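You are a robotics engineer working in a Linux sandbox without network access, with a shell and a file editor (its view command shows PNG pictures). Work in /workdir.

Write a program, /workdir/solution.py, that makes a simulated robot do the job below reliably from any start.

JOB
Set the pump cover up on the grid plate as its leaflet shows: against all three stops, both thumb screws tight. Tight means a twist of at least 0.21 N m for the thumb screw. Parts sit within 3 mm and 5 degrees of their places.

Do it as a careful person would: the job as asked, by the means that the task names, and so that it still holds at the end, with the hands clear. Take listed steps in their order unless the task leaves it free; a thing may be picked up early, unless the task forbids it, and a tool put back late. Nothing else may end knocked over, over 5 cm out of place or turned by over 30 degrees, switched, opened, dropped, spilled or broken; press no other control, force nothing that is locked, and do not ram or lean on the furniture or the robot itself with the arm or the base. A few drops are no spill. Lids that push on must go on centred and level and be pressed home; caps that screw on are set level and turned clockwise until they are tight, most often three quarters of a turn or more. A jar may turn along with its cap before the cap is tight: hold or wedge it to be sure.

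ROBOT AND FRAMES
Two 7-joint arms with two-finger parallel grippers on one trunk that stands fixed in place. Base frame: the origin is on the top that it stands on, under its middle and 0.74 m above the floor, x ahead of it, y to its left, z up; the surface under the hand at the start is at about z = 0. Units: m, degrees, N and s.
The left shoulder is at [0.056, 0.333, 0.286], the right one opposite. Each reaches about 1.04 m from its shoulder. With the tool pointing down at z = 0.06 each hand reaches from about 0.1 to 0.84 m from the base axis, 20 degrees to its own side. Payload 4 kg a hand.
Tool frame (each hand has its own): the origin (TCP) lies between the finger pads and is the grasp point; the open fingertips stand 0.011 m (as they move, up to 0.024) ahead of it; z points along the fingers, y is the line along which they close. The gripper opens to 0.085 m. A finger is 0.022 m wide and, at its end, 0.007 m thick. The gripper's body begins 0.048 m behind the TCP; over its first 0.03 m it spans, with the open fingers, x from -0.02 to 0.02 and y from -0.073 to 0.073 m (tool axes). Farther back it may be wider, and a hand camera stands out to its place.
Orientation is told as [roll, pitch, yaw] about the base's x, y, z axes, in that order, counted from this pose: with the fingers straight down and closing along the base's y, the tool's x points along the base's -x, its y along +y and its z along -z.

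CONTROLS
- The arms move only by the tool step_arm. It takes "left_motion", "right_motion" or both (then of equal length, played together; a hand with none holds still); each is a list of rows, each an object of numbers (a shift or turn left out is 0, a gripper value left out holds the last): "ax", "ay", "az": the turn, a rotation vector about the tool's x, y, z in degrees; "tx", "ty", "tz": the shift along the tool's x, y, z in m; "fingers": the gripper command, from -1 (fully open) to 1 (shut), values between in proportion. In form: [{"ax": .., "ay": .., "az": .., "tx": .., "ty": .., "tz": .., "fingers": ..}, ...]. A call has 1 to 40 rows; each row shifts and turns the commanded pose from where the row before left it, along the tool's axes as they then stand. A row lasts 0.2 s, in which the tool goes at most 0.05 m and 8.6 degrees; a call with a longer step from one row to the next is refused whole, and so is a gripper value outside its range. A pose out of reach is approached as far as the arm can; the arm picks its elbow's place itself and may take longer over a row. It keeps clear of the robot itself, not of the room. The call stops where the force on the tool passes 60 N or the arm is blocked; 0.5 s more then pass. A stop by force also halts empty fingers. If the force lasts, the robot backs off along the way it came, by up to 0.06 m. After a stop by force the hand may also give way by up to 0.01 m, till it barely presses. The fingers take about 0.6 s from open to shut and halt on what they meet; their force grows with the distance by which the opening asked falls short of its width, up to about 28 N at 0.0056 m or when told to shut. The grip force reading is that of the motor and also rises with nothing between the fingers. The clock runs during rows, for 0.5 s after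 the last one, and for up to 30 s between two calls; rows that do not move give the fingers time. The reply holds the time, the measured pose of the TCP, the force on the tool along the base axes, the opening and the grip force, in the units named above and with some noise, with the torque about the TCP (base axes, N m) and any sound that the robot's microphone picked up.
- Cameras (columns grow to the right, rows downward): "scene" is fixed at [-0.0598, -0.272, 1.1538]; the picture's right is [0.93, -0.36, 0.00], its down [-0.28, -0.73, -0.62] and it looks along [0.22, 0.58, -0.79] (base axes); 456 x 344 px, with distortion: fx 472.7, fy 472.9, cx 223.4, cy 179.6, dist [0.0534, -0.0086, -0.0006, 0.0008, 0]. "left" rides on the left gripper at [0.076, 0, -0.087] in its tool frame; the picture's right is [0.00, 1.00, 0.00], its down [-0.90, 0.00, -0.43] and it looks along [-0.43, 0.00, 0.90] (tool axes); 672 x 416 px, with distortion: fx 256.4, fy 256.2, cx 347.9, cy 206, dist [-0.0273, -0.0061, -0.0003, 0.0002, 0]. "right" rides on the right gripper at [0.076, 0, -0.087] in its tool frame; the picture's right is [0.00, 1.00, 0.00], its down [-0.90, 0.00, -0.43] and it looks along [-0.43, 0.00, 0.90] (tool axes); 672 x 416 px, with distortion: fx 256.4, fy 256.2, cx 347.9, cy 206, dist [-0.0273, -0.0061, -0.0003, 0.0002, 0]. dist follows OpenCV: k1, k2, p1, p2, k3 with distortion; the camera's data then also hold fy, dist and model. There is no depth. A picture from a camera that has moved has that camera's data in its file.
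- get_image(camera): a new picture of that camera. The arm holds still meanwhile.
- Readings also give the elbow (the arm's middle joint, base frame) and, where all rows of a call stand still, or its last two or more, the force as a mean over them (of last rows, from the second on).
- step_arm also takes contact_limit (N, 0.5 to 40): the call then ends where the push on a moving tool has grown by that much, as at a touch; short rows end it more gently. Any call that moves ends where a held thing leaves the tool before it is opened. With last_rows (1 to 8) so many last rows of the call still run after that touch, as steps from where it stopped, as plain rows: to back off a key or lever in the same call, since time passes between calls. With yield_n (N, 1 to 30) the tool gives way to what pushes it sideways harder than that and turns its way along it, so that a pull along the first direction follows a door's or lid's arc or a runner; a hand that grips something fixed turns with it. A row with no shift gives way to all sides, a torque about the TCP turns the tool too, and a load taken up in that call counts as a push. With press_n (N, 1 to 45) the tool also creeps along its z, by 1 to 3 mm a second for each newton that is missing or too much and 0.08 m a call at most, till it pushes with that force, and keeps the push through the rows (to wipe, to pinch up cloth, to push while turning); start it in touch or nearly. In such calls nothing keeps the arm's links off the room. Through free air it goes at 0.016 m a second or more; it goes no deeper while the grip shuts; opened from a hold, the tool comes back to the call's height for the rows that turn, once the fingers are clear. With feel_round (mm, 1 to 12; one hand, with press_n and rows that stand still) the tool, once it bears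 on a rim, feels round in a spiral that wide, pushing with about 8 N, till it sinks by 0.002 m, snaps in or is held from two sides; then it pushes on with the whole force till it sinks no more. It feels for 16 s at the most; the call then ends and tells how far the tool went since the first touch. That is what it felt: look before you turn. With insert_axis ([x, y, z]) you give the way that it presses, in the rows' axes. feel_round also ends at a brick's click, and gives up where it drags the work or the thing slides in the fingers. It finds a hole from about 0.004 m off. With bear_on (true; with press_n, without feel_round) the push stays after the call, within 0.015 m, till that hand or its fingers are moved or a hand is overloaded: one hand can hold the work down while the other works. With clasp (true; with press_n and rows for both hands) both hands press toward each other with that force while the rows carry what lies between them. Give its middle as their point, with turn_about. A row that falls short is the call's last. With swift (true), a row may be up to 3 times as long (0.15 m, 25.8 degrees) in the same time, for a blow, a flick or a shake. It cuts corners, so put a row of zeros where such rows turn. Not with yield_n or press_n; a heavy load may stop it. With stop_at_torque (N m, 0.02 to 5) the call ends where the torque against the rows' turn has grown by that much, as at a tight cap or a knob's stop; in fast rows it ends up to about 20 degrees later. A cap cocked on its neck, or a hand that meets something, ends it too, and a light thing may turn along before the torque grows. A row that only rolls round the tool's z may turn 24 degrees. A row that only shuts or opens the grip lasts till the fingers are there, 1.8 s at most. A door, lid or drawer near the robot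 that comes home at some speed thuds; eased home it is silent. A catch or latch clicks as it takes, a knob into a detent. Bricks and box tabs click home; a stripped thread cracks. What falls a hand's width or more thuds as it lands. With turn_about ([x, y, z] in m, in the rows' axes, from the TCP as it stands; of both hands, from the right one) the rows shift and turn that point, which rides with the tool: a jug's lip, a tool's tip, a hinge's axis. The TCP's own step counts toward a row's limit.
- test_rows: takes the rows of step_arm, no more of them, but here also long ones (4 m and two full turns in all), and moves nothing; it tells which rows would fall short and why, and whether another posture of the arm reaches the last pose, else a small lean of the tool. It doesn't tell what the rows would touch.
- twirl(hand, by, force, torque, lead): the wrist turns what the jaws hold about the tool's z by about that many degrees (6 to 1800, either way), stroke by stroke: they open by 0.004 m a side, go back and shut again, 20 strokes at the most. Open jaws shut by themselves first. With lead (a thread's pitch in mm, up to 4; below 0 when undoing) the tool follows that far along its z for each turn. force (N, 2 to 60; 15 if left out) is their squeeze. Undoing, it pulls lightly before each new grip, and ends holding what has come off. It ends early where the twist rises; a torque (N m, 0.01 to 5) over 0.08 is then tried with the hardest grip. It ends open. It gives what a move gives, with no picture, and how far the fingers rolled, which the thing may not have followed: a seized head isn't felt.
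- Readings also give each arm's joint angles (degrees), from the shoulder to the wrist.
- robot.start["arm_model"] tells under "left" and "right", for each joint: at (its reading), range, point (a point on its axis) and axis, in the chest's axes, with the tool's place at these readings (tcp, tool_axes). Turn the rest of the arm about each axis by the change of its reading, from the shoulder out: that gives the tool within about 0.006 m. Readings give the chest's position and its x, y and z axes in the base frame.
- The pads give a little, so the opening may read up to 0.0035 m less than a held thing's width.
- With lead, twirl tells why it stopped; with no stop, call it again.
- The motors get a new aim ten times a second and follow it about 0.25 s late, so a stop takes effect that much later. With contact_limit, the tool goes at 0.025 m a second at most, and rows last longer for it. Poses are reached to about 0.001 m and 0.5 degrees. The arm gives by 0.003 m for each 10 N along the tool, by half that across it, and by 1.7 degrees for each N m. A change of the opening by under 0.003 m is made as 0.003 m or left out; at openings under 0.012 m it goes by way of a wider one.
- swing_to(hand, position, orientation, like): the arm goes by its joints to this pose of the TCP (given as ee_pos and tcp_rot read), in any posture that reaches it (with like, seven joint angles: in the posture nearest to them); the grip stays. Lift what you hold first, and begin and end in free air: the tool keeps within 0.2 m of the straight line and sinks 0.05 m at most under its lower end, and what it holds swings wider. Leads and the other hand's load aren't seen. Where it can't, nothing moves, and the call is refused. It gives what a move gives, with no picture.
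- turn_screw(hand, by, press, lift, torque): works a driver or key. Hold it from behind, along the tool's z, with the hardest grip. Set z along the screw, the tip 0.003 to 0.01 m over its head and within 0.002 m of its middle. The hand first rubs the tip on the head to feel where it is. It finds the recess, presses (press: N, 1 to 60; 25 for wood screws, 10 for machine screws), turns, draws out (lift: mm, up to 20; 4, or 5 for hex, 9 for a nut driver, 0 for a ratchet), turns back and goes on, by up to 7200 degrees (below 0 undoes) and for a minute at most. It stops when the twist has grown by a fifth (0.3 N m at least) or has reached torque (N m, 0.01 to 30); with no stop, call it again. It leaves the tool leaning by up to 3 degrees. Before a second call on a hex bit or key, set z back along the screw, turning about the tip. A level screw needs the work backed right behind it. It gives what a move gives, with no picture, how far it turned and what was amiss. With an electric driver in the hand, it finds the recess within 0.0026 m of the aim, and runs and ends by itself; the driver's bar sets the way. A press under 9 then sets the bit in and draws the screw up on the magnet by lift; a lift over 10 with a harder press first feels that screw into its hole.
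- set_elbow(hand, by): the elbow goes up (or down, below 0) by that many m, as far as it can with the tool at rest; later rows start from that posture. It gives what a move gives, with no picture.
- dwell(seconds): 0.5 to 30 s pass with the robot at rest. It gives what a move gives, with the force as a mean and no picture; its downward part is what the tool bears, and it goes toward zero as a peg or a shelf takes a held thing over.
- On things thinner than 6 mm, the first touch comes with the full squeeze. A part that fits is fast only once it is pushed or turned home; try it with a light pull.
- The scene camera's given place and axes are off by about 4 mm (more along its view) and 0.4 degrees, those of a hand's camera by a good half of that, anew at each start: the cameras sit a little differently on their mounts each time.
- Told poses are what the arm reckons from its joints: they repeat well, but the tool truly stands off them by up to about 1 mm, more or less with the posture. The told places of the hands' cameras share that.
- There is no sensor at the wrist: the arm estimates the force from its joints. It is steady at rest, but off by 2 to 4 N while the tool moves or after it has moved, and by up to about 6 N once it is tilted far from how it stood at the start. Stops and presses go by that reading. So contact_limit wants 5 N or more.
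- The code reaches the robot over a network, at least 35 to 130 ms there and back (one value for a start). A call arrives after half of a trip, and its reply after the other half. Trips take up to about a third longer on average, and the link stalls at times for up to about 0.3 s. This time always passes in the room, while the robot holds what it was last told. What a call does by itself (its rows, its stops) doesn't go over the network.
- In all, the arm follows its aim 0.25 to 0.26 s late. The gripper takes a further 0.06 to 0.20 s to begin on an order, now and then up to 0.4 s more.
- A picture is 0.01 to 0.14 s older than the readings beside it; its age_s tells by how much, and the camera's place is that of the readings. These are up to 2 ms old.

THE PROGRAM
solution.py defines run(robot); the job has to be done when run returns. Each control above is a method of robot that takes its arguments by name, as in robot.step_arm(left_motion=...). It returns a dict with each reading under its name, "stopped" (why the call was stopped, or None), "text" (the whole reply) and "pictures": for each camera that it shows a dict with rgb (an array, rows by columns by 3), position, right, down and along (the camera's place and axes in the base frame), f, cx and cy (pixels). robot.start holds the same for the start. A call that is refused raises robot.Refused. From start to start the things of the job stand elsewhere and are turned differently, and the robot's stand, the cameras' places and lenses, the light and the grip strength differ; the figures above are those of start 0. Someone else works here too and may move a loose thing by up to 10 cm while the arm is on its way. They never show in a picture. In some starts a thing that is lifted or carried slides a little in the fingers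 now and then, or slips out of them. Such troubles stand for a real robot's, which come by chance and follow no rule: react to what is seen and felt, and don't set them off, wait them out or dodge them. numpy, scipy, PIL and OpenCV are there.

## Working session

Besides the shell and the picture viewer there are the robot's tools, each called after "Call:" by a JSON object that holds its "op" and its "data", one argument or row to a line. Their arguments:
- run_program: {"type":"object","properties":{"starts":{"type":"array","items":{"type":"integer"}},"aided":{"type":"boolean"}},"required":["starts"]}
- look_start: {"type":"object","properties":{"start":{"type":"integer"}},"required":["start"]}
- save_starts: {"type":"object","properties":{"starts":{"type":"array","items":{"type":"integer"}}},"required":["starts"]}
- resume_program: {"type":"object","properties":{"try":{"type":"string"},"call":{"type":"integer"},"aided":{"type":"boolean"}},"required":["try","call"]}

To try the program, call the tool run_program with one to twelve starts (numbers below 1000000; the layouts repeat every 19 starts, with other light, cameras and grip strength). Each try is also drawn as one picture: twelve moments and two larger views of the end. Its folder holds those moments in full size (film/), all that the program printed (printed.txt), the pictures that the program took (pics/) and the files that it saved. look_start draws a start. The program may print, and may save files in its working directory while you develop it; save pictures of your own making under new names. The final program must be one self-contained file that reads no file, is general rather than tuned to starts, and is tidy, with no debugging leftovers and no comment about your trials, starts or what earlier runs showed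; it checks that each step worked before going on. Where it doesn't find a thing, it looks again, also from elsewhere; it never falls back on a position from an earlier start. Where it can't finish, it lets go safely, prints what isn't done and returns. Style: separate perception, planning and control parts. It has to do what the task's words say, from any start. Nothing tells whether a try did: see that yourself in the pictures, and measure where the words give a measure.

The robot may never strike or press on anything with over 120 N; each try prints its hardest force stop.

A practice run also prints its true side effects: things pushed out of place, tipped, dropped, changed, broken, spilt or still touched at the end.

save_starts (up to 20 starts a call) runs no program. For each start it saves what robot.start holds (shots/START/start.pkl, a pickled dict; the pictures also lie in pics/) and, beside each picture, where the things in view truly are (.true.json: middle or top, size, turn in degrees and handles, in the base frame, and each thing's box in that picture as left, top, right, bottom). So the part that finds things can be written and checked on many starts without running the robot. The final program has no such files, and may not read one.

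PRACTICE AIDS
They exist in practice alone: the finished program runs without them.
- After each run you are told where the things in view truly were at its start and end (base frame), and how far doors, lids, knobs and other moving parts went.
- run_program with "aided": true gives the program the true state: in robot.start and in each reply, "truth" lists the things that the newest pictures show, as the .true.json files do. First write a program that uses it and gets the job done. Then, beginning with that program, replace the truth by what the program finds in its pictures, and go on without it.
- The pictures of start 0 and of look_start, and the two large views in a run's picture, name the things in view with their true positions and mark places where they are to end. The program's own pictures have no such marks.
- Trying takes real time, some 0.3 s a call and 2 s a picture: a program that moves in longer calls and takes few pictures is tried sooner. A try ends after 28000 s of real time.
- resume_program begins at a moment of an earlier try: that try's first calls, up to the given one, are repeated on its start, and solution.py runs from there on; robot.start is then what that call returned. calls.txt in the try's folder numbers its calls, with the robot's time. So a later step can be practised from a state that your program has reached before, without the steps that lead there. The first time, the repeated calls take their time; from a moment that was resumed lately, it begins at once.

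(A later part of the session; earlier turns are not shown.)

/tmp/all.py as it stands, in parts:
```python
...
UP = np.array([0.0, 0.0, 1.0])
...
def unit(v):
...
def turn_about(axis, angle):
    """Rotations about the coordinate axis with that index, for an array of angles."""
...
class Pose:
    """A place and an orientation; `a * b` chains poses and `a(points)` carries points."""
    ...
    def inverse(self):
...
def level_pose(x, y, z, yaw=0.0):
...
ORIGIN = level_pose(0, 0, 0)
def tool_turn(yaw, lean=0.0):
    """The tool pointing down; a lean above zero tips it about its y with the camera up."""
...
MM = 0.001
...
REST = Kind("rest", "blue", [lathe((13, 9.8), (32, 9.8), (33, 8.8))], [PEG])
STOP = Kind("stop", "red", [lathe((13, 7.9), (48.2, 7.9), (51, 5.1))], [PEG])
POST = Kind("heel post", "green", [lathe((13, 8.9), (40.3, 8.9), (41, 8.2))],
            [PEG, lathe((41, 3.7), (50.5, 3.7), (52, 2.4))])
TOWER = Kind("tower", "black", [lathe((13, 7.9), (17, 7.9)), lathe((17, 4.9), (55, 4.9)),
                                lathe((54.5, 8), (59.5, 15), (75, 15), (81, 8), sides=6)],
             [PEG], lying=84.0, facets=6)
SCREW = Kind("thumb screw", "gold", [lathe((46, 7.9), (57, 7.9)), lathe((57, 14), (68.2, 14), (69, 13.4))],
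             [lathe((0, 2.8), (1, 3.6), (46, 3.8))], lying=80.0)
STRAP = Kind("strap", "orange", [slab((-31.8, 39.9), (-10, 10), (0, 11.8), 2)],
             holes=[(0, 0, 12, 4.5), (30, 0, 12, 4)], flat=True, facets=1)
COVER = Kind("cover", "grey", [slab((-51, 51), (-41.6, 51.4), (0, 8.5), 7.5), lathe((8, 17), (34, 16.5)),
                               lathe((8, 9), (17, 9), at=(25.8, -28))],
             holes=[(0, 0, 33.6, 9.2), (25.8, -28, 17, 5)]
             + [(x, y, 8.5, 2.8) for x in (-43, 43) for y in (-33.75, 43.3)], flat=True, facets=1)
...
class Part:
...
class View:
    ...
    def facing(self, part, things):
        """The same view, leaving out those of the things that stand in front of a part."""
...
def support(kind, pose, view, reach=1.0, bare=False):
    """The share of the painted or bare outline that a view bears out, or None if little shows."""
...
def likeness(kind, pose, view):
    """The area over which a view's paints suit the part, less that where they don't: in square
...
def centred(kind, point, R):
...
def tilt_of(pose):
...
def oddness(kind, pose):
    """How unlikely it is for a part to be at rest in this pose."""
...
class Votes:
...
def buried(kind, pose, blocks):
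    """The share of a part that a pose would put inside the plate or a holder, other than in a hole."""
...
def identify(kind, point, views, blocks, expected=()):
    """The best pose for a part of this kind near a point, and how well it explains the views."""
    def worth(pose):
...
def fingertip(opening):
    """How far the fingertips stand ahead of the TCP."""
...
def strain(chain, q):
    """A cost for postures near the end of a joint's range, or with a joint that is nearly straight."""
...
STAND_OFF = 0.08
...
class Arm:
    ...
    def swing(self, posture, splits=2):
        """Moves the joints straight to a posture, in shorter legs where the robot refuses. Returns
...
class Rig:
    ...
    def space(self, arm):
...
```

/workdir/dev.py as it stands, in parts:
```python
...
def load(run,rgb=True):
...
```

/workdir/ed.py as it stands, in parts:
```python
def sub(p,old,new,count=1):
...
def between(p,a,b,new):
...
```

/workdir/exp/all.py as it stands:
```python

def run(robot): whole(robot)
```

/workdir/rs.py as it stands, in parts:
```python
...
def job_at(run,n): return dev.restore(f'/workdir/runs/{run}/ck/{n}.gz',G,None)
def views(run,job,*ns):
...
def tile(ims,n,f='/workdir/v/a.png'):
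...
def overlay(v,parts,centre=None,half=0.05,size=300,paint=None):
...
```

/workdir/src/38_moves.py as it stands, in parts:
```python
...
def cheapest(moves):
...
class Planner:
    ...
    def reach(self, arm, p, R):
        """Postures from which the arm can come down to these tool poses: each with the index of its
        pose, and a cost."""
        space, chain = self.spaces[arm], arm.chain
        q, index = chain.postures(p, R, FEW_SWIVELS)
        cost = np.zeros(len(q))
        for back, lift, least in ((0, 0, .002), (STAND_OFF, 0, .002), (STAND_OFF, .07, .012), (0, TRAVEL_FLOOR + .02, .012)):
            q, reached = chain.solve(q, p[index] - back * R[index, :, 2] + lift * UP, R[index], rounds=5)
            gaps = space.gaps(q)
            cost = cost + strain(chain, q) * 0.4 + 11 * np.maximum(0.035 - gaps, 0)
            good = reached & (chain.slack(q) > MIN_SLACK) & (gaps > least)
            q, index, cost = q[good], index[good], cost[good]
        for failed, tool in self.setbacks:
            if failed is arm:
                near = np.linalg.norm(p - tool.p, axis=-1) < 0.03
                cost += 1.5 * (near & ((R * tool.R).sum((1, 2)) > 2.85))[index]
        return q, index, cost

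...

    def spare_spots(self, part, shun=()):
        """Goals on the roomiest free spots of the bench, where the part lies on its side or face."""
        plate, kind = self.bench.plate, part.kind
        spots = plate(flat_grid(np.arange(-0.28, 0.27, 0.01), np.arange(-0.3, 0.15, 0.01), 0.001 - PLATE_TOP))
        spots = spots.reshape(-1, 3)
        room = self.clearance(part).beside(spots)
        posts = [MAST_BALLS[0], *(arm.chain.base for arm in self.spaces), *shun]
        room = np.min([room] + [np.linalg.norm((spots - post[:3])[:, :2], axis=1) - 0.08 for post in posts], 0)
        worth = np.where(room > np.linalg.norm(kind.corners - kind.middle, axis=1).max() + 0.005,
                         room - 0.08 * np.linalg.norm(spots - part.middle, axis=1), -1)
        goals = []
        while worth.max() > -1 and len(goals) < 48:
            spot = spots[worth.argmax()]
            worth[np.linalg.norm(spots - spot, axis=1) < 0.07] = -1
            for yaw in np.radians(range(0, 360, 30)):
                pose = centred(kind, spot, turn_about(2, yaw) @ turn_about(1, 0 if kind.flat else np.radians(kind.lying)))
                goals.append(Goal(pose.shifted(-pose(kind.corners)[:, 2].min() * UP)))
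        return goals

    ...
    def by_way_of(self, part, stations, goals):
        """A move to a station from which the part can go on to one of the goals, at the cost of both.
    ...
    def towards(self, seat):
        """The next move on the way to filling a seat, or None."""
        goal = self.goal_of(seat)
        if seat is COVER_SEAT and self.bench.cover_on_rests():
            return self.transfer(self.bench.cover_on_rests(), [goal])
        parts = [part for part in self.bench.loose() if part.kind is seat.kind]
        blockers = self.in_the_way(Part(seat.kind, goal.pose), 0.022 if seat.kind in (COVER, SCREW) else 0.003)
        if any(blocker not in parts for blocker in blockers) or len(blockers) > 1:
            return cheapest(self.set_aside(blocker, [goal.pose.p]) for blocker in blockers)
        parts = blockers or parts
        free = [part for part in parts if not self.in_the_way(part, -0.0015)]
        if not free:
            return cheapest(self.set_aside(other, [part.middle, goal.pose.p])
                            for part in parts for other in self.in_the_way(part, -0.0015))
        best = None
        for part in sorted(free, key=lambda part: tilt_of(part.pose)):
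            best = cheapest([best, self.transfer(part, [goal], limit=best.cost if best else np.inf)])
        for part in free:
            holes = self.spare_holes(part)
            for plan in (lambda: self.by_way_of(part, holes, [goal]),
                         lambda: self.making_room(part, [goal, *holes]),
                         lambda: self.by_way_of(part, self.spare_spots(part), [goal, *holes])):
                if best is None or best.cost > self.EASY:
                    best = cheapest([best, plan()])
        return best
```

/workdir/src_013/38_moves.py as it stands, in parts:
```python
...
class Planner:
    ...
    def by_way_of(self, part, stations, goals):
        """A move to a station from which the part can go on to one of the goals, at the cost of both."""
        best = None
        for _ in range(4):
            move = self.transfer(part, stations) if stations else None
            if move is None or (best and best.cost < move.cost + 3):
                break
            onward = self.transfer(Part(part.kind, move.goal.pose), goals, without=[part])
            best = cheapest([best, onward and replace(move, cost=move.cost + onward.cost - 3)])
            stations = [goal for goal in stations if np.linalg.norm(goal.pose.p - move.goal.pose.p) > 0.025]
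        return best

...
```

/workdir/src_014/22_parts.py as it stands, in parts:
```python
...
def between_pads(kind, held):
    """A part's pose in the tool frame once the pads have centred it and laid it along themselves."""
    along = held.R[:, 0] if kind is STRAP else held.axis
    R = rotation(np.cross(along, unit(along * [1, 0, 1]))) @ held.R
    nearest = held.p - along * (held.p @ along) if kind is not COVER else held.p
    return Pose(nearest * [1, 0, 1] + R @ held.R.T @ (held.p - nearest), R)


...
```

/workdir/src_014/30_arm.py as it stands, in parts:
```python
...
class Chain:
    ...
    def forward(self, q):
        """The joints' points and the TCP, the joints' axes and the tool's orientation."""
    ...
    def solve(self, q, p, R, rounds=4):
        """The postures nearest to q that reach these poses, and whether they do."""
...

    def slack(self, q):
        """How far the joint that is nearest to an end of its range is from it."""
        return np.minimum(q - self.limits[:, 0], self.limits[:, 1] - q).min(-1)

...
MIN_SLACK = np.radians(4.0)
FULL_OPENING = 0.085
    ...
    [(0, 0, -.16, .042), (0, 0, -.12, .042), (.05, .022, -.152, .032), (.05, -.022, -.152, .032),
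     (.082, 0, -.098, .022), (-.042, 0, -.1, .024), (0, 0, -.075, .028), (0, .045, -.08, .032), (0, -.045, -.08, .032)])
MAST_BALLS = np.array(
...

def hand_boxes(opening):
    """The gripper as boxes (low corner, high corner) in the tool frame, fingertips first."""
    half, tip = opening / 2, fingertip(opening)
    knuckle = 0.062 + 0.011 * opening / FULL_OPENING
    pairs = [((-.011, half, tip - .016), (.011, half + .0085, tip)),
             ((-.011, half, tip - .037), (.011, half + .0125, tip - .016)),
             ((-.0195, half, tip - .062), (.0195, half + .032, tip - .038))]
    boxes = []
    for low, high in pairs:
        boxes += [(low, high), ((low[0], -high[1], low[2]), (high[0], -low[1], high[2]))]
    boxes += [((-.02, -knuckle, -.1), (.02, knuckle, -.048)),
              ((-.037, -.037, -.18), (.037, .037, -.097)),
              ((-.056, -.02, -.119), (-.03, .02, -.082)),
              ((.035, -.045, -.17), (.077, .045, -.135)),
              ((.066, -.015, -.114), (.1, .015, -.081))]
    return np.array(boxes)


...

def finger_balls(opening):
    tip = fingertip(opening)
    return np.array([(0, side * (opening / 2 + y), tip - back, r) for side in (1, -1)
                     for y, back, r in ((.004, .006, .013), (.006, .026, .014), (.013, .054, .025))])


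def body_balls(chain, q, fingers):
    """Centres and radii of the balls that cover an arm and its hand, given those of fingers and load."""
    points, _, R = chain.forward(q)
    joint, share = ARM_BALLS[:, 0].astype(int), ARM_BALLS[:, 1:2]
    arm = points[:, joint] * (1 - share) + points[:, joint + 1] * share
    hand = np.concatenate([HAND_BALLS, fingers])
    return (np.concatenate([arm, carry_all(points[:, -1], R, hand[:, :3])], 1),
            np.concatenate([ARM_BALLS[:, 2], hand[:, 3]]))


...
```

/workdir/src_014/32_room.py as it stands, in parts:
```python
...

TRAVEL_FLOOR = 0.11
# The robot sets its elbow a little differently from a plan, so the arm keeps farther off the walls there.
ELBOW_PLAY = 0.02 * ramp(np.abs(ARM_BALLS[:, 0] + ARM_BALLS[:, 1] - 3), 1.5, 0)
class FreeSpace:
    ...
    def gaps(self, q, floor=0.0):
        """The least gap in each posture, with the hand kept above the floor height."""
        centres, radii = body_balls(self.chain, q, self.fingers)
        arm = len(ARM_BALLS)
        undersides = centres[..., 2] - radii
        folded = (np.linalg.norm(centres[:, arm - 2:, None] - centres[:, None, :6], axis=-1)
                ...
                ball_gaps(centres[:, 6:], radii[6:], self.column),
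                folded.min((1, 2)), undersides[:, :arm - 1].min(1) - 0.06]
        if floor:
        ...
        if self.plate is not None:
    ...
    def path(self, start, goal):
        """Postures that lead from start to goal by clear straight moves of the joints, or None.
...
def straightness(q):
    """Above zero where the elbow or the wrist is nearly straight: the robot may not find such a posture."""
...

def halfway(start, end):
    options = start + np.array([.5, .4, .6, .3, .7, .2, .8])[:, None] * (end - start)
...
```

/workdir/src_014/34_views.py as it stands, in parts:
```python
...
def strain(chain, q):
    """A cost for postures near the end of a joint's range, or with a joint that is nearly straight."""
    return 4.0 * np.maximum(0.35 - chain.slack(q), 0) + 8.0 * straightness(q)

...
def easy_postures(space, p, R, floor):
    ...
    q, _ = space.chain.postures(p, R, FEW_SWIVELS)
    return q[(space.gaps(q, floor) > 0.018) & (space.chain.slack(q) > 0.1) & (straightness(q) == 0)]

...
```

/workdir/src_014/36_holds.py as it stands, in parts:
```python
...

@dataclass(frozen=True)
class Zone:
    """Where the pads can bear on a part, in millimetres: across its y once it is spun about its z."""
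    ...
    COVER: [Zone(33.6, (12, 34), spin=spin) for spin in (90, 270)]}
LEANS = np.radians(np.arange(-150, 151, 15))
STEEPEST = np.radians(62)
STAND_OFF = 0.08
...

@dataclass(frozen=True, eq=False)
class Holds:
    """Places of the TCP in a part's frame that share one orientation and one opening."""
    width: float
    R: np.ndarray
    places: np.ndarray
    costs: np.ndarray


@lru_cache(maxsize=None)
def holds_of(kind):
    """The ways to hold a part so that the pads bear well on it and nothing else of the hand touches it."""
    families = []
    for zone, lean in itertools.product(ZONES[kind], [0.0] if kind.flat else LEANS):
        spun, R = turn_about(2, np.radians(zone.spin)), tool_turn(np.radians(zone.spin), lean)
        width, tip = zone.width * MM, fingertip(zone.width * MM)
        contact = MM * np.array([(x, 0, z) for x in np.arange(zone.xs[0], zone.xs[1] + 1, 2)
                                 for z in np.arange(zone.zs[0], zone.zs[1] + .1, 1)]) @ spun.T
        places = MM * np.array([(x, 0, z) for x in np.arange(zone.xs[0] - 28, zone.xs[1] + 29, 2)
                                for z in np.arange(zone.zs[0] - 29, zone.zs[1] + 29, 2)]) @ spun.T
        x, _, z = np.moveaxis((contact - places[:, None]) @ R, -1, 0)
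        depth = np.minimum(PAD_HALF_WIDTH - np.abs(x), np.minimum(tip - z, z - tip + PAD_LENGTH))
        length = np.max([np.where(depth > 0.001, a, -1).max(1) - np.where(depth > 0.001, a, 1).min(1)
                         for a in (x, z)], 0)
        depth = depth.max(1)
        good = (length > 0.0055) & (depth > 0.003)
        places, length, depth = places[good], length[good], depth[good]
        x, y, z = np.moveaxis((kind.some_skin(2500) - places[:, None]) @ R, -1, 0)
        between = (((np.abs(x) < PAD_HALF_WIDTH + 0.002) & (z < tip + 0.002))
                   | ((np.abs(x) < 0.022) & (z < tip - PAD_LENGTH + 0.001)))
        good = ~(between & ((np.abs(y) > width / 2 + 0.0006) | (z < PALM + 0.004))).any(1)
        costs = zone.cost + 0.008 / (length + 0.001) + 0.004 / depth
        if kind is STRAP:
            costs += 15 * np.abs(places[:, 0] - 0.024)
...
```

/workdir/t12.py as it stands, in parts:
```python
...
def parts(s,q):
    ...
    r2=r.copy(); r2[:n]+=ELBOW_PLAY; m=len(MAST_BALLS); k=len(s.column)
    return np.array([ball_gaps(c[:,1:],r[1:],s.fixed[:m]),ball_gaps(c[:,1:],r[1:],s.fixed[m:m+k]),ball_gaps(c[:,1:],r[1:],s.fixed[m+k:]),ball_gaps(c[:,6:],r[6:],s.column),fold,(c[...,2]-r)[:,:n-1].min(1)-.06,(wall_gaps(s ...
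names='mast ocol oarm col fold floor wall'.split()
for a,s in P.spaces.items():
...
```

```bash
cd /workdir && cat > e1.py <<'E'
from ed import *
sub('30_arm.py','''    def slack(self, q):''','''    def elbow_rise(self, q):
        """1 where the elbow is as high as it can be for its wrist, -1 where it is as low."""
        points = self.forward(q)[0]
        along = unit(points[..., 5, :] - self.shoulder)
        out, above = (unit(v - along * (v * along).sum(-1, keepdims=True)) for v in (points[..., 3, :] - self.shoulder, UP))
        return (out * above).sum(-1)

    def slack(self, q):''')
sub('32_room.py','''TRAVEL_FLOOR = 0.11
''','''TRAVEL_FLOOR, REAR = 0.11, -0.22
''')
sub('32_room.py','''        """The least gap in each posture, with the hand kept above the floor height."""''','''        """The least gap in each posture, with the hand kept above the floor height. The unseen room
        behind the robot is out of bounds, and so is a hanging elbow, to which the robot does not swing."""''')
sub('32_room.py','''                folded.min((1, 2)), undersides[:, :arm - 1].min(1) - 0.06]''','''                folded.min((1, 2)), undersides[:, :arm - 1].min(1) - 0.06,
                (centres[..., 0] - radii).min(1) - REAR, 0.15 * self.chain.elbow_rise(q) - 0.005]''')
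E
cp -r src src_014b; cat > t15.py <<'E'
from rs import *
import glob,pickle
if not os.path.exists('pairs.pkl'):
    out=[]
    for run in sorted(glob.glob('runs/01[2-4]_start*')):
        if not os.path.exists(run+'/ck'): continue
        L=dev.load(run,rgb=False); ck=min(int(x[:-3]) for x in os.listdir(run+'/ck'))
        now={s:np.radians(L[0][2][s+'_joint angles']) for s in('left','right')}; first=None
        for name,kw,o in L[1:]:
            if name=='swing_to':
                if first and first[0]!=kw['hand']: out.append((run[5:],ck,*first,last)); first=None
                if not first: first=(kw['hand'],dict(now))
                last=np.radians(kw['like'])
            elif first: out.append((run[5:],ck,*first,last)); first=None
            if isinstance(o,dict) and 'left_joint angles' in o: now={s:np.radians(o[s+'_joint angles']) for s in now}
    pickle.dump(out,open('pairs.pkl','wb'))
P=pickle.load(open('pairs.pkl','rb')); print(len(P)); J={}; n=0; legs=[]; T=0
for run,ck,side,now,goal in P:
    if run not in J: J={run:job_at(run,ck)}
    rig=J[run].rig
    for a in rig.arms: a.posture=now[a.side]; a.load=None; a.opening=.04
    a=rig.arms[side=='right']; s=rig.space(a); g=s.gaps(np.array([a.posture,goal]),TRAVEL_FLOOR)
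    t=time.process_time(); p=s.path(a.posture,goal); T+=time.process_time()-t
    if p is None: print(run,side[0],'NONE',np.degrees(a.posture).round().astype(int).tolist(),np.degrees(goal).round().astype(int).tolist(),g.round(3))
    else: legs.append(len(p))
print(np.bincount(legs),T)
E
PYTHONPATH=. python e1.py && python t15.py
```

```text
2229
012_start1 r NONE [130, 83, 73, 41, -19, 113, -112] [72, 42, 0, 81, -17, 73, -42] [-0.051  0.022]
012_start3 l NONE [-38, -23, -12, 76, -21, 89, -131] [-128, -21, 50, 128, 19, 79, -168] [0.044 0.028]
012_start3 l NONE [-154, -67, 88, 115, 73, 110, 56] [-152, -53, -114, 87, 123, -89, 83] [0.02  0.017]
014_start10 l NONE [-38, -25, -11, 81, -21, 86, -130] [-104, -48, 110, 82, 63, 89, -59] [0.043 0.025]
014_start10 l NONE [-137, -57, 122, 48, 63, 86, -101] [10, 18, 0, 113, 25, 40, -85] [0.095 0.042]
014_start10 l NONE [15, 33, 36, 63, -20, 90, 17] [-136, -64, 127, 27, 40, 100, 42] [0.019 0.092]
014_start10 l NONE [-136, -65, 124, 27, 42, 100, 42] [-18, -23, -5, 82, -10, 82, 40] [0.092 0.048]
014_start11 l NONE [-80, -40, 87, 124, -163, -72, -86] [-94, -33, -64, 123, -38, 64, -71] [-0.065  0.093]
014_start11 l NONE [-12, 13, 1, 119, -11, 38, 28] [-87, -47, 37, 129, 20, 82, 66] [0.038 0.02 ]
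014_start11 l NONE [-141, -64, 94, 61, 40, 102, -20] [21, 32, 43, 82, -23, 70, -39] [0.034 0.022]
014_start12 r NONE [95, 67, -50, 36, 74, 75, 6] [15, 64, -55, 41, 23, 91, -30] [0.03  0.036]
014_start13 l NONE [-38, -25, -11, 81, -21, 86, -129] [-68, -39, 79, 134, 37, 71, -128] [ 0.044 -0.019]
014_start13 l NONE [-141, -62, 85, 122, 64, 101, 128] [-87, -58, -75, 123, -54, 100, 49] [0.023 0.035]
014_start8 l NONE [13, 33, 1, 64, 13, 81, -91] [-154, -55, 121, 48, 46, 94, -154] [0.047 0.093]
014_start8 l NONE [-104, -22, 76, 124, 8, 79, 103] [-22, -37, -2, 102, -22, 58, 111] [-0.021 -0.025]
[   0 1778  393   35    8] 84.53266090999998
```

```bash
cd /workdir && cat > e1.py <<'E'
from ed import *
between('36_holds.py','@dataclass(frozen=True)\nclass Zone','LEANS =','''@dataclass(frozen=True, eq=False)
class Zone:
    """Where the pads can bear on a part, in millimetres: they close along the y of a frame on it."""
    width: float
    zs: tuple
    xs: tuple = (0, 0)
    frame: Pose = ORIGIN
    cost: float = 0.0
    leans: tuple = tuple(range(-150, 151, 15))


def spun(degrees, x=0.0):
    return level_pose(x * MM, 0, 0, np.radians(degrees))


def endwise(low, high, zs=(-3, 3), xs=(-3, 3)):
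    """The zone on two faces that lie across a round part's axis at these heights."""
    return Zone(high - low, zs, xs, Pose((low + high) / 2 * MM * UP, turn_about(0, np.pi / 2)), 2.0, (0,))


SLANTS = tuple(range(-60, 61, 15))
ZONES = {
    REST: [Zone(19.6, (13, 32)), Zone(7.4, (1, 12), cost=1.0), endwise(0, 33)],
    STOP: [Zone(15.8, (13, 48)), Zone(7.4, (1, 12), cost=1.5), endwise(0, 51)],
    POST: [Zone(17.8, (13, 40)), endwise(0, 52)],
    TOWER: [Zone(26, (59.5, 75), (-6, 6)), Zone(30, (59.5, 75), frame=spun(30), cost=1.0), Zone(9.8, (17, 54), cost=0.6)],
    SCREW: [Zone(28, (57, 68)), Zone(15.8, (46, 57), cost=0.5), Zone(7.6, (15, 46), cost=0.8),
            endwise(57, 69, (8.6, 13.6), (-6, 6))],
    STRAP: [Zone(20, (0, 11.8), (-30, 38), leans=SLANTS), Zone(20, (0, 11.8), (-38, 30), spun(180), leans=SLANTS)]
           + [Zone(71.7, (0, 11.8), (-8, 8), spun(spin, 4.05), 2.5, SLANTS) for spin in (90, 270)],
    COVER: [Zone(33.6, (12, 34), frame=spun(spin), cost=0.8 * (spin % 180 != 90), leans=SLANTS[1:-1])
            for spin in range(0, 360, 45)]}
''')
sub('36_holds.py','''LEANS = np.radians(np.arange(-150, 151, 15))
''','')
between('36_holds.py','    for zone, lean in itertools.product','        x, _, z = np.moveaxis((contact','''    for zone, lean in ((zone, lean) for zone in ZONES[kind] for lean in zone.leans):
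        R, width, tip = zone.frame.R @ tool_turn(0, np.radians(lean)), zone.width * MM, fingertip(zone.width * MM)
        contact = zone.frame([(x * MM, 0, z * MM) for x in np.arange(zone.xs[0], zone.xs[1] + 1, 2)
                              for z in np.arange(zone.zs[0], zone.zs[1] + .1, 1)])
        places = zone.frame([(x * MM, 0, z * MM) for x in np.arange(zone.xs[0] - 28, zone.xs[1] + 29, 2)
                             for z in np.arange(zone.zs[0] - 29, zone.zs[1] + 29, 2)])
''')
sub('32_room.py','''def halfway(''','''def over_backwards(q):
    """Where the shoulder is turned round and bent back: there is seldom a clear way into such a posture."""
    return (q[..., 1] < 0) & (np.abs(q[..., 0]) > 1.6)


def halfway(''')
sub('34_views.py','''    """A cost for postures near the end of a joint's range, or with a joint that is nearly straight."""
    return 4.0 * np.maximum(0.35 - chain.slack(q), 0) + 8.0 * straightness(q)''','''    """A cost for postures that are awkward, or near the end of a joint's range."""
    return 4.0 * np.maximum(0.35 - chain.slack(q), 0) + 8.0 * straightness(q) + over_backwards(q)''')
sub('34_views.py','''(straightness(q) == 0)]''','''(straightness(q) == 0) & ~over_backwards(q)]''')
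sub('22_parts.py','''    along = held.R[:, 0] if kind is STRAP else held.axis
''','''    along = held.R[:, 0] if kind is STRAP else held.axis
    if abs(along[1]) > 0.7:
        return held
''')
E
PYTHONPATH=. python e1.py && cat > t16.py <<'E'
from rs import *
for k in ZONES:
    t=time.process_time(); H=holds_of(k); print(k.name,len(H),f'{time.process_time()-t:.1f}s',Counter(round(h.width*1e3,1) for h in H))
    for h in H:
        if abs(h.R[2,1])>.7: print('   axial',len(h.places),h.costs.min().round(2),(h.places[h.costs.argmin()]*1e3).round(1),(h.places.min(0)*1e3).round(1),(h.places.max(0)*1e3).round(1),fingertip(h.width))
E
python t16.py; python t9.py 014_start9/295 | tail -3;  python t9.py 014_start10/333 | tail -8; python t9.py 014_start8/442 | tail -8; python t9.py 014_start12/91 | tail
```

```text
rest 30 0.5s Counter({19.6: 21, 7.4: 8, 33.0: 1})
   axial 164 3.51 [ -3.  -14.   16.5] [ -9.  -22.   16.5] [ 9.  12.  16.5] 0.023909301551709616
stop 30 0.6s Counter({15.8: 21, 7.4: 8, 51.0: 1})
   axial 164 3.51 [-3.   6.  25.5] [ -9.  -20.   25.5] [ 9.  14.  25.5] 0.02125457726806213
heel post 22 0.3s Counter({17.8: 21, 52.0: 1})
   axial 164 3.51 [-3.  6. 26.] [ -9. -20.  26.] [ 9. 14. 26.] 0.021058458326641938
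tower 56 1.5s Counter({26.0: 21, 30.0: 21, 9.8: 14})
thumb screw 41 0.9s Counter({28.0: 21, 7.6: 16, 15.8: 4})
strap 36 2.5s Counter({20.0: 18, 71.7: 18})
cover 56 1.1s Counter({33.6: 56})
cover at hole (0, 0)
   transfer cover [-0.013  0.162 -0.008] 1 w/o 0 from 0 -> l cover (-0.013,0.162) T0 -> (0, 0) w34 lean 15/15 gap 8.0/8.0 cost 2.4[0.   0.   0.02] 2.3s
l cover (-0.013,0.162) T0 -> (0, 0) w34 lean 15/15 gap 8.0/8.0 cost 2.4
strap [79, -214, -10] T0; strap [-330, -43, -10] T0; screw [163, -36, -1] T80; screw [277, -38, 22] T54; tower [-86, 154, 44] T0; tower [171, 132, 43] T0 missing []
strap at hole (-2, 0)
   transfer strap [-0.33  -0.043 -0.01 ] 1 w/o 0 from 0 -> None 3.7s
   transfer strap [ 0.079 -0.214 -0.01 ] 1 w/o 0 from 0 -> l strap (0.079,-0.214) T0 -> (-2, 0) w20 lean -30/-30 gap 8.0/4.2 cost 5.2[-0.06   0.     0.028] 1.0s
l strap (0.079,-0.214) T0 -> (-2, 0) w20 lean -30/-30 gap 8.0/4.2 cost 5.2
thumb screw at hole (2, 0)
   transfer thumb screw [ 0.292 -0.019 -0.002] 1 w/o 0 from 0 -> None 1.9s
   transfer thumb screw [ 0.292 -0.019 -0.002] 3 w/o 0 from 0 -> None 0.1s
 by_way_of thumb screw [ 0.292 -0.019 -0.002] 3 w/o 0 from 1 -> None 0.1s
 making_room thumb screw [ 0.292 -0.019 -0.002] 4 w/o 0 from 0 -> None 0.0s
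   transfer thumb screw [ 0.292 -0.019 -0.002] 48 w/o 0 from 0 -> None 0.7s
 by_way_of thumb screw [ 0.292 -0.019 -0.002] 48 w/o 0 from 4 -> None 0.7s
None
   transfer rest [-0.161 -0.03  -0.006] 1 w/o 0 from 0 -> None 1.1s
   transfer rest [-0.161 -0.03  -0.006] 3 w/o 0 from 0 -> None 0.0s
 by_way_of rest [-0.161 -0.03  -0.006] 3 w/o 0 from 1 -> None 0.0s
   transfer rest [-0.161 -0.03  -0.006] 4 w/o 1 from 0 -> None 0.5s
   transfer rest [-0.161 -0.03  -0.006] 4 w/o 1 from 0 -> None 0.5s
   transfer rest [-0.161 -0.03  -0.006] 4 w/o 2 from 0 -> None 0.4s
 making_room rest [-0.161 -0.03  -0.006] 4 w/o 0 from 0 -> None 1.4s
   transfer rest [-0.161 -0.03  -0.006] 48 w/o 0 from 0 -> None 0.8s
 by_way_of rest [-0.161 -0.03  -0.006] 48 w/o 0 from 4 -> None 0.8s
None
```

```bash
cd /workdir && cat > e1.py <<'E'
from ed import *
sub('36_holds.py','endwise(57, 69, (8.6, 13.6), (-6, 6))','endwise(57, 69, (7, 14), (-6, 6))')
sub('36_holds.py','''        costs = zone.cost + 0.008 / (length + 0.001) + 0.004 / depth
''','''        costs = zone.cost + 0.008 / (length + 0.001) + 0.004 / depth + 0.7 * (kind.flat and lean != 0)
''')
E
PYTHONPATH=. python e1.py; python t16.py | grep -A1 screw;  python t9.py 014_start8/442 | tail -8; python t10.py 014_start12/91; python t11.py 014_start12/91,-0.161,-0.03,0.06 014_start8/442,0.292,-0.019,0.06
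```

```text
thumb screw 42 0.9s Counter({28.0: 21, 7.6: 16, 15.8: 4, 12.0: 1})
   axial 9 3.62 [ -2. -34.  63.] [ -8. -34.  63.] [  8. -34.  63.] 0.024
 by_way_of thumb screw [ 0.292 -0.019 -0.002] 3 w/o 0 from 1 -> None 0.1s
 making_room thumb screw [ 0.292 -0.019 -0.002] 4 w/o 0 from 0 -> None 0.0s
   transfer thumb screw [ 0.292 -0.019 -0.002] 48 w/o 0 from 0 -> l thumb screw (0.292,-0.019) T80 -> bench w12 lean 10/10 gap 5.5/8.0 cost 6.2[ 0.23  -0.121 -0.012] 2.6s
   transfer thumb screw [ 0.292 -0.019 -0.002] 4 w/o 0 from 1 -> l thumb screw (0.292,-0.019) T80 -> (2, 0) w28 lean 20/-60 gap 8.0/8.0 cost 3.9[ 0.06 -0.    0.  ] 1.0s
   transfer thumb screw [ 0.292 -0.019 -0.002] 4 w/o 0 from 47 -> r thumb screw (0.292,-0.019) T80 -> (3, -2) w28 lean 50/-30 gap 8.0/8.0 cost 3.6[ 0.09  -0.06  -0.016] 1.5s
   transfer thumb screw [ 0.292 -0.019 -0.002] 1 w/o 0 from 0 -> l thumb screw (0.292,-0.019) T80 -> bench w12 lean 10/10 gap 4.5/8.0 cost 6.6[ 0.16  -0.219 -0.012] 0.2s
 by_way_of thumb screw [ 0.292 -0.019 -0.002] 48 w/o 0 from 4 -> l thumb screw (0.292,-0.019) T80 -> bench w12 lean 10/10 gap 5.5/8.0 cost 7.1[ 0.23  -0.121 -0.012] 5.2s
l thumb screw (0.292,-0.019) T80 -> bench w12 lean 10/10 gap 5.5/8.0 cost 7.1
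clutter [([0.011, -0.232], np.float64(0.039), 219), ([0.06, -0.388], np.float64(0.039), 20)]
rest [-0.1609 -0.0299 -0.0058] yaw -101.0 axis [-0.  0. -1.]
   pick ways 192 best room 61.5 clear 54 reach {'left': 22, 'right': 1}
   place ways 216 best room 47.5 clear 191 reach {'left': 124, 'right': 60}
```

View /workdir/v/a.png

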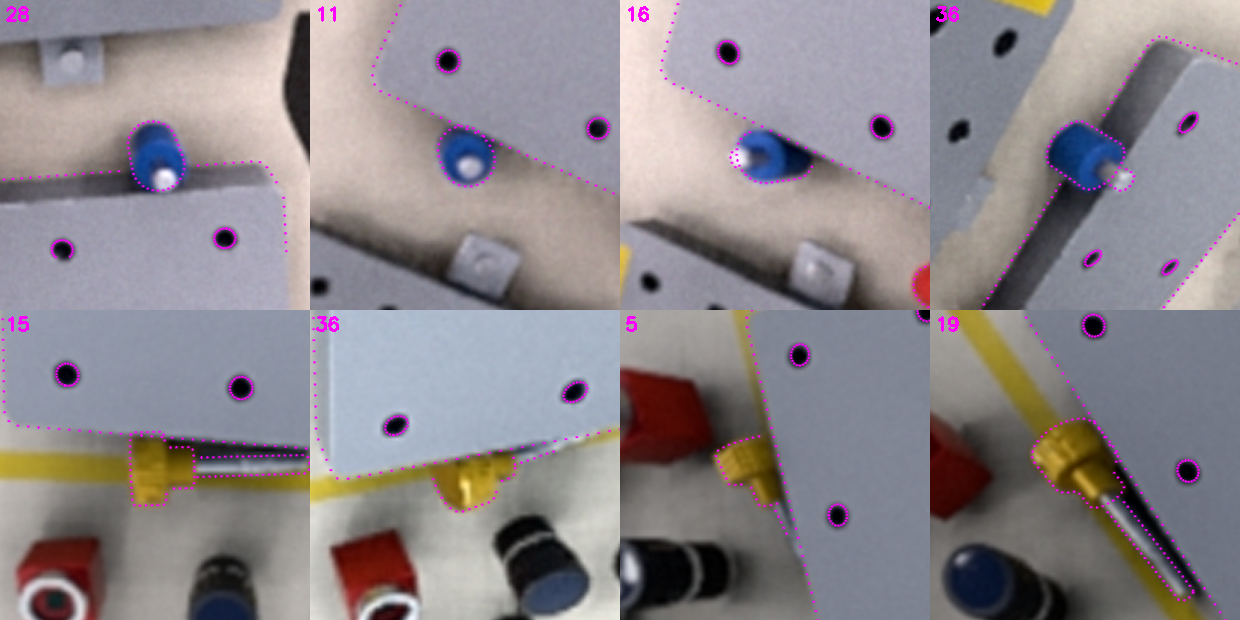

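```bash
cd /workdir && cat > e1.py <<'E'
from ed import *
sub('38_moves.py','''    def spare_spots(self, part, shun=()):
        """Goals on the roomiest free spots of the bench, where the part lies on its side or face."""
        plate, kind = self.bench.plate, part.kind
''','''    def spare_spots(self, part, shun=(), on_head=False):
        """Goals on the roomiest free spots of the bench, where the part lies on its side or face, or
        else stands on its head."""
        plate, kind = self.bench.plate, part.kind
        tilt = np.radians(180 if on_head else 0 if kind.flat else kind.lying)
''')
sub('38_moves.py','''            for yaw in np.radians(range(0, 360, 30)):
                pose = centred(kind, spot, turn_about(2, yaw) @ turn_about(1, 0 if kind.flat else np.radians(kind.lying)))
''','''            for yaw in np.radians(range(0, 360, 360 if on_head else 30)):
                pose = centred(kind, spot, turn_about(2, yaw) @ turn_about(1, tilt))
''')
sub('38_moves.py','''        while worth.max() > -1 and len(goals) < 48:
''','''        for _ in range(4):
            if worth.max() == -1:
                break
''')
sub('38_moves.py','''                    best = cheapest([best, plan()])
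        return best
''','''                    best = cheapest([best, plan()])
        return best or cheapest(self.by_way_of(part, self.spare_spots(part, on_head=True), self.spare_spots(part))
                                for part in free if tilt_of(part.pose) > 135)
''')
E
PYTHONPATH=. python e1.py; python t9.py 014_start12/91 | tail -3; python t10.py 014_start11/120; sed -i 's/(wall_gaps(s.plate,c\[:,1:\])-r2\[1:\]).min(1)\]/(wall_gaps(s.plate,c[:,1:])-r2[1:]).min(1),(c[...,0]-r).min(1)-REAR,.15*s.chain.elbow_rise(q)-.005]/; s/floor wall/floor wall rear rise/' t12.py; python t12.py 014_start11/120 -0.306 -0.191 0.035 "range(0,360,15)" "range(-60,61,15)"
```

```text
   transfer rest [-0.161 -0.03  -0.006] 1 w/o 0 from 0 -> l rest (-0.161,-0.030) T180 -> bench w7 lean 30/30 gap 8.0/8.0 cost 5.0[-0.16  -0.25   0.017] 0.5s
 by_way_of rest [-0.161 -0.03  -0.006] 4 w/o 0 from 48 -> l rest (-0.161,-0.030) T180 -> bench w7 lean 30/30 gap 8.0/8.0 cost 6.9[-0.23  -0.15   0.017] 4.7s
l rest (-0.161,-0.030) T180 -> bench w7 lean 30/30 gap 8.0/8.0 cost 6.9
clutter [([-0.031, -0.381], np.float64(0.039), 7679), ([-0.215, -0.212], np.float64(0.039), 2719), ([0.118, -0.269], np.float64(0.039), 3430), ([0.297, -0.344], np.float64(0.004), 14), ([0.297, -0.297], np.float64(0.004), 27)]
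rest [-0.3036 -0.1938  0.0073] yaw 128.0 axis [0. 0. 1.]
   pick ways 216 best room 30.5 clear 80 reach {'right': 0, 'left': 0}
   place ways 216 best room 45.0 clear 175 reach {'right': 139, 'left': 124}
[0.0716 0.426  0.035 ]
right y330 l60 -24 ocol@3 (first -23); y150 l-60 -24 ocol@3 (first -23); y150 l-45 -31 ocol@3 (first -30); y330 l45 -31 ocol@3 (first -30); y150 l-30 -41 oarm@3 (first -39); y330 l30 -41 oarm@3 (first -39); y315 l60 -47 ocol@3 (first -47); y135 l-60 -47 ocol@3 (first -47); y30 l-45 -48 ocol@3 (first -47)
left y180 l-45 -3 wall@2 (first -3); y0 l45 -3 wall@1 (first -3); y0 l60 -3 wall@1 (first -3); y180 l-60 -3 wall@1 (first -3); y345 l60 -8 col@0 (first -8); y165 l-60 -8 col@0 (first -8); y330 l60 -24 col@3 (first -23); y150 l-60 -24 col@3 (first -23); y15 l45 -51 wall@2 (first -37)
```

```bash
cd /workdir && cat > e1.py <<'E'
from ed import *
sub('30_arm.py',''', (0, 0, -.075, .028), (0, .045, -.08, .032), (0, -.045, -.08, .032)])''',''', (0, 0, -.075, .028)])''')
sub('30_arm.py','''def hand_boxes(opening):
    """The gripper as boxes (low corner, high corner) in the tool frame, fingertips first."""
    half, tip = opening / 2, fingertip(opening)
    knuckle = 0.062 + 0.011 * opening / FULL_OPENING
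''','''def half_span(opening):
    """How far the knuckles stand out to either side."""
    return 0.062 + 0.011 * opening / FULL_OPENING


def hand_boxes(opening):
    """The gripper as boxes (low corner, high corner) in the tool frame, fingertips first."""
    half, tip, knuckle = opening / 2, fingertip(opening), half_span(opening)
''')
between('30_arm.py','def finger_balls','def body_balls','''def finger_balls(opening):
    half, tip = opening / 2, fingertip(opening)
    balls = np.array([(0, half + .004, tip - .006, .013), (0, half + .006, tip - .026, .014),
                      (0, half + .013, tip - .054, .025), (0, half_span(opening) - .03, -.078, .032)])
    return np.concatenate([balls, balls * [1, -1, 1, 1]])


''')
between('38_moves.py','        for back, lift, least in','        for failed, tool','''        for back, lift in ((0, 0), (STAND_OFF, 0), (STAND_OFF, 0.07), (0, TRAVEL_FLOOR + 0.02)):
            q, reached = chain.solve(q, p[index] - back * R[index, :, 2] + lift * UP, R[index], rounds=5)
            gaps = space.gaps(q)
            cost = cost + 0.4 * strain(chain, q) + np.interp(gaps, [0, 0.012, 0.035], [1.1, 0.25, 0])
            good = reached & (chain.slack(q) > MIN_SLACK) & (gaps > 0.001)
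            q, index, cost = q[good], index[good], cost[good]
''')
E
PYTHONPATH=. python e1.py; python t9.py 014_start11/120 | tail -3; python t12.py 014_start11/120 -0.3036 -0.1938 0.035 "range(0,360,15)" "range(-60,61,15)" | tail -1
```

```text
   transfer rest [-0.304 -0.194  0.007] 1 w/o 0 from 0 -> l rest (-0.304,-0.194) T0 -> (-2, -2) w20 lean 60/60 gap 6.0/2.5 cost 11.2[-0.06  -0.06  -0.013] 1.3s
 by_way_of rest [-0.304 -0.194  0.007] 3 w/o 0 from 1 -> l rest (-0.304,-0.194) T0 -> (-3, -2) w20 lean 60/60 gap 6.2/8.0 cost 7.4[-0.09  -0.06  -0.013] 5.4s
l rest (-0.304,-0.194) T0 -> (-3, -2) w20 lean 60/60 gap 6.2/8.0 cost 7.4
left y180 l-60 0 col@0 (first 0); y0 l60 0 col@0 (first 0); y345 l60 -12 col@0 (first -12); y165 l-60 -12 col@0 (first -12); y330 l60 -22 col@0 (first -22); y150 l-60 -22 col@0 (first -22); y15 l45 -49 wall@2 (first -34); y195 l-45 -49 wall@2 (first -34); y15 l60 -65 wall@1 (first -47)
```

```bash
cd /workdir && for s in 8 9 10 11 12 13 14; do echo "== $s"; awk '/^== CK/{ck=$3} /^\[towards/{tw=$3" "$4" "$5" "$6" "$7} /^  #/{n=$1} /^\[identify/{ if ($3+0<0.72) print ck,n,tw,"|",$3,$4,$5,$6,$7,$8,$9,$10}' runs/014_start$s/trace.txt | cut -c1-150 | head -9; done
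```

```text
== 8
50 #59 r rest (-0.135,-0.214) T0 -> | 0.66 T0 d[-0.1, 0.1, 0.3] r[0.0, 0.0, 20.1]
120 #128 r stop (-0.143,0.122) T0 -> | 0.61 T0 d[0.3, 0.4, -0.3] r[0.0, -0.0, 6.5]
== 9
48 #56 l rest (-0.267,0.183) T0 -> | 0.67 T0 d[-0.3, -0.1, 0.0] r[0.0, 0.0, 0.5]
172 #178 l stop (-0.133,0.067) T0 -> | 0.57 T0 d[-0.1, -0.0, 0.1] r[-0.0, 0.0, 13.7]
193 #199 l stop (-0.148,-0.078) T0 -> | 0.56 T0 d[0.0, 0.1, 0.6] r[-0.0, -0.0, -5.2]
== 10
63 #71 l rest (-0.247,0.129) T0 -> | 0.65 T0 d[1.0, 1.4, 0.4] r[0.0, -0.0, 14.9]
85 #91 l rest (-0.294,0.083) T0 -> | 0.69 T0 d[0.6, 0.7, 0.8] r[0.0, 0.0, -9.8]
159 #168 r stop (-0.125,-0.133) T0 -> | 0.64 T0 d[-0.5, 0.5, 0.9] r[0.0, -0.0, 28.8]
204 #213 l stop (-0.137,0.119) T0 -> | 0.49 T0 d[0.9, 1.3, -0.3] r[-0.0, 0.0, 14.9]
220 #226 l stop (-0.138,0.121) T0 -> | 0.46 T0 d[-0.3, -0.2, -0.0] r[0.0, -0.0, 19.0]
235 #241 l stop (-0.138,0.120) T0 -> | 0.59 T0 d[-0.4, 1.0, -0.7] r[-0.0, 0.0, -99.6]
280 #288 r heel post (0.042,-0.131) T0 | 0.64 T0 d[-0.4, -0.3, 0.5] r[0.0, -0.0, -68.6]
== 11
65 #74 r rest (-0.059,-0.136) T0 -> | 0.59 T18 d[0.9, 1.4, -0.6] r[17.3, -6.5, 0.8]
== 12
43 #52 l rest (-0.234,-0.181) T0 -> | 0.54 T0 d[0.7, -0.1, 0.4] r[-0.0, -0.0, -10.0]
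187 #198 l rest (-0.161,-0.030) T180 -> | 0.31 T180 d[-0.1, -0.3, 12.1] r[0.0, 0.0, -8.1]
== 13
60 #68 r rest (-0.192,0.167) T0 -> | 0.62 T0 d[0.2, -0.1, 0.1] r[-0.0, 0.0, -37.8]
105 #115 r rest (-0.153,-0.218) T0 -> | 0.70 T0 d[0.2, 0.4, -0.3] r[0.0, 0.0, -62.9]
130 #137 r stop (-0.134,0.171) T0 -> | 0.60 T0 d[0.3, 0.0, -0.1] r[0.0, -0.0, -3.5]
376 #384 r strap (-0.145,0.154) T0 -> | 0.51 T0 d[0.5, 0.0, -0.0] r[-0.0, -0.0, -0.2]
489 #495 l thumb screw (0.064,-0.005) T0 | 0.60 T0 d[0.4, 1.2, -5.6] r[0.4, -0.1, -1.2]
== 14
116 #122 r rest (-0.143,0.096) T0 -> | 0.69 T0 d[-0.2, -0.0, 1.1] r[0.0, -0.0, 6.4]
```

```bash
cd /workdir && cat > t17.py <<'E'
# close views at confirm: RUN CK LAST u v
from rs import *
ims=[]
for spec in sys.argv[1:]:
    run,ck,n,u,v=spec.split(','); ck=int(ck); n=int(n); job=job_at(run,ck); b=job.bench
    part=min(b.parts,key=lambda p:np.linalg.norm(b.plate.inverse()(p.middle)[:2]-[float(u),float(v)]))
    V=[x.facing(part,b.parts) for x in views(run,job,*range(ck+1,n+1))]
    pose,s=identify(part.kind,part.middle,V,b.blocks,[part.pose]); k=part.kind
    print(spec,k.name,f'{s:.2f} T{tilt_of(pose):.0f} odd {oddness(k,pose):.2f} low {pose(k.corners)[:,2].min()*1e3:.1f} bur {buried(k,pose,b.blocks):.2f}',[f'{support(k,pose,x) or 0:.2f}/{likeness(k,pose,x)[1]:.2f}' for x in V])
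    for x in V[:2]: ims+=[overlay(x,[Part(k,pose)],None,.035,250),overlay(x,[Part(k,pose)],None,.035,250,paint=k.paint)]
tile(ims,4)
E
python t17.py 014_start10,204,213,-0.137,0.119 014_start9,193,199,-.148,-.078 014_start11,65,74,-.059,-.136 014_start12,187,198,-.161,-.03
```

```text
014_start10,204,213,-0.137,0.119 stop 0.49 T0 odd 0.00 low -0.2 bur 0.00 ['0.59/0.34', '0.55/0.42']
014_start9,193,199,-.148,-.078 stop 0.56 T0 odd 0.00 low 0.4 bur 0.00 ['0.58/0.37', '0.72/0.50']
014_start11,65,74,-.059,-.136 rest 0.59 T18 odd 0.12 low 0.1 bur 0.00 ['0.62/0.41', '0.94/0.82']
014_start12,187,198,-.161,-.03 rest 0.31 T180 odd 0.05 low 16.7 bur 0.00 ['0.51/0.36', '0.50/0.27', '0.48/0.49']
```

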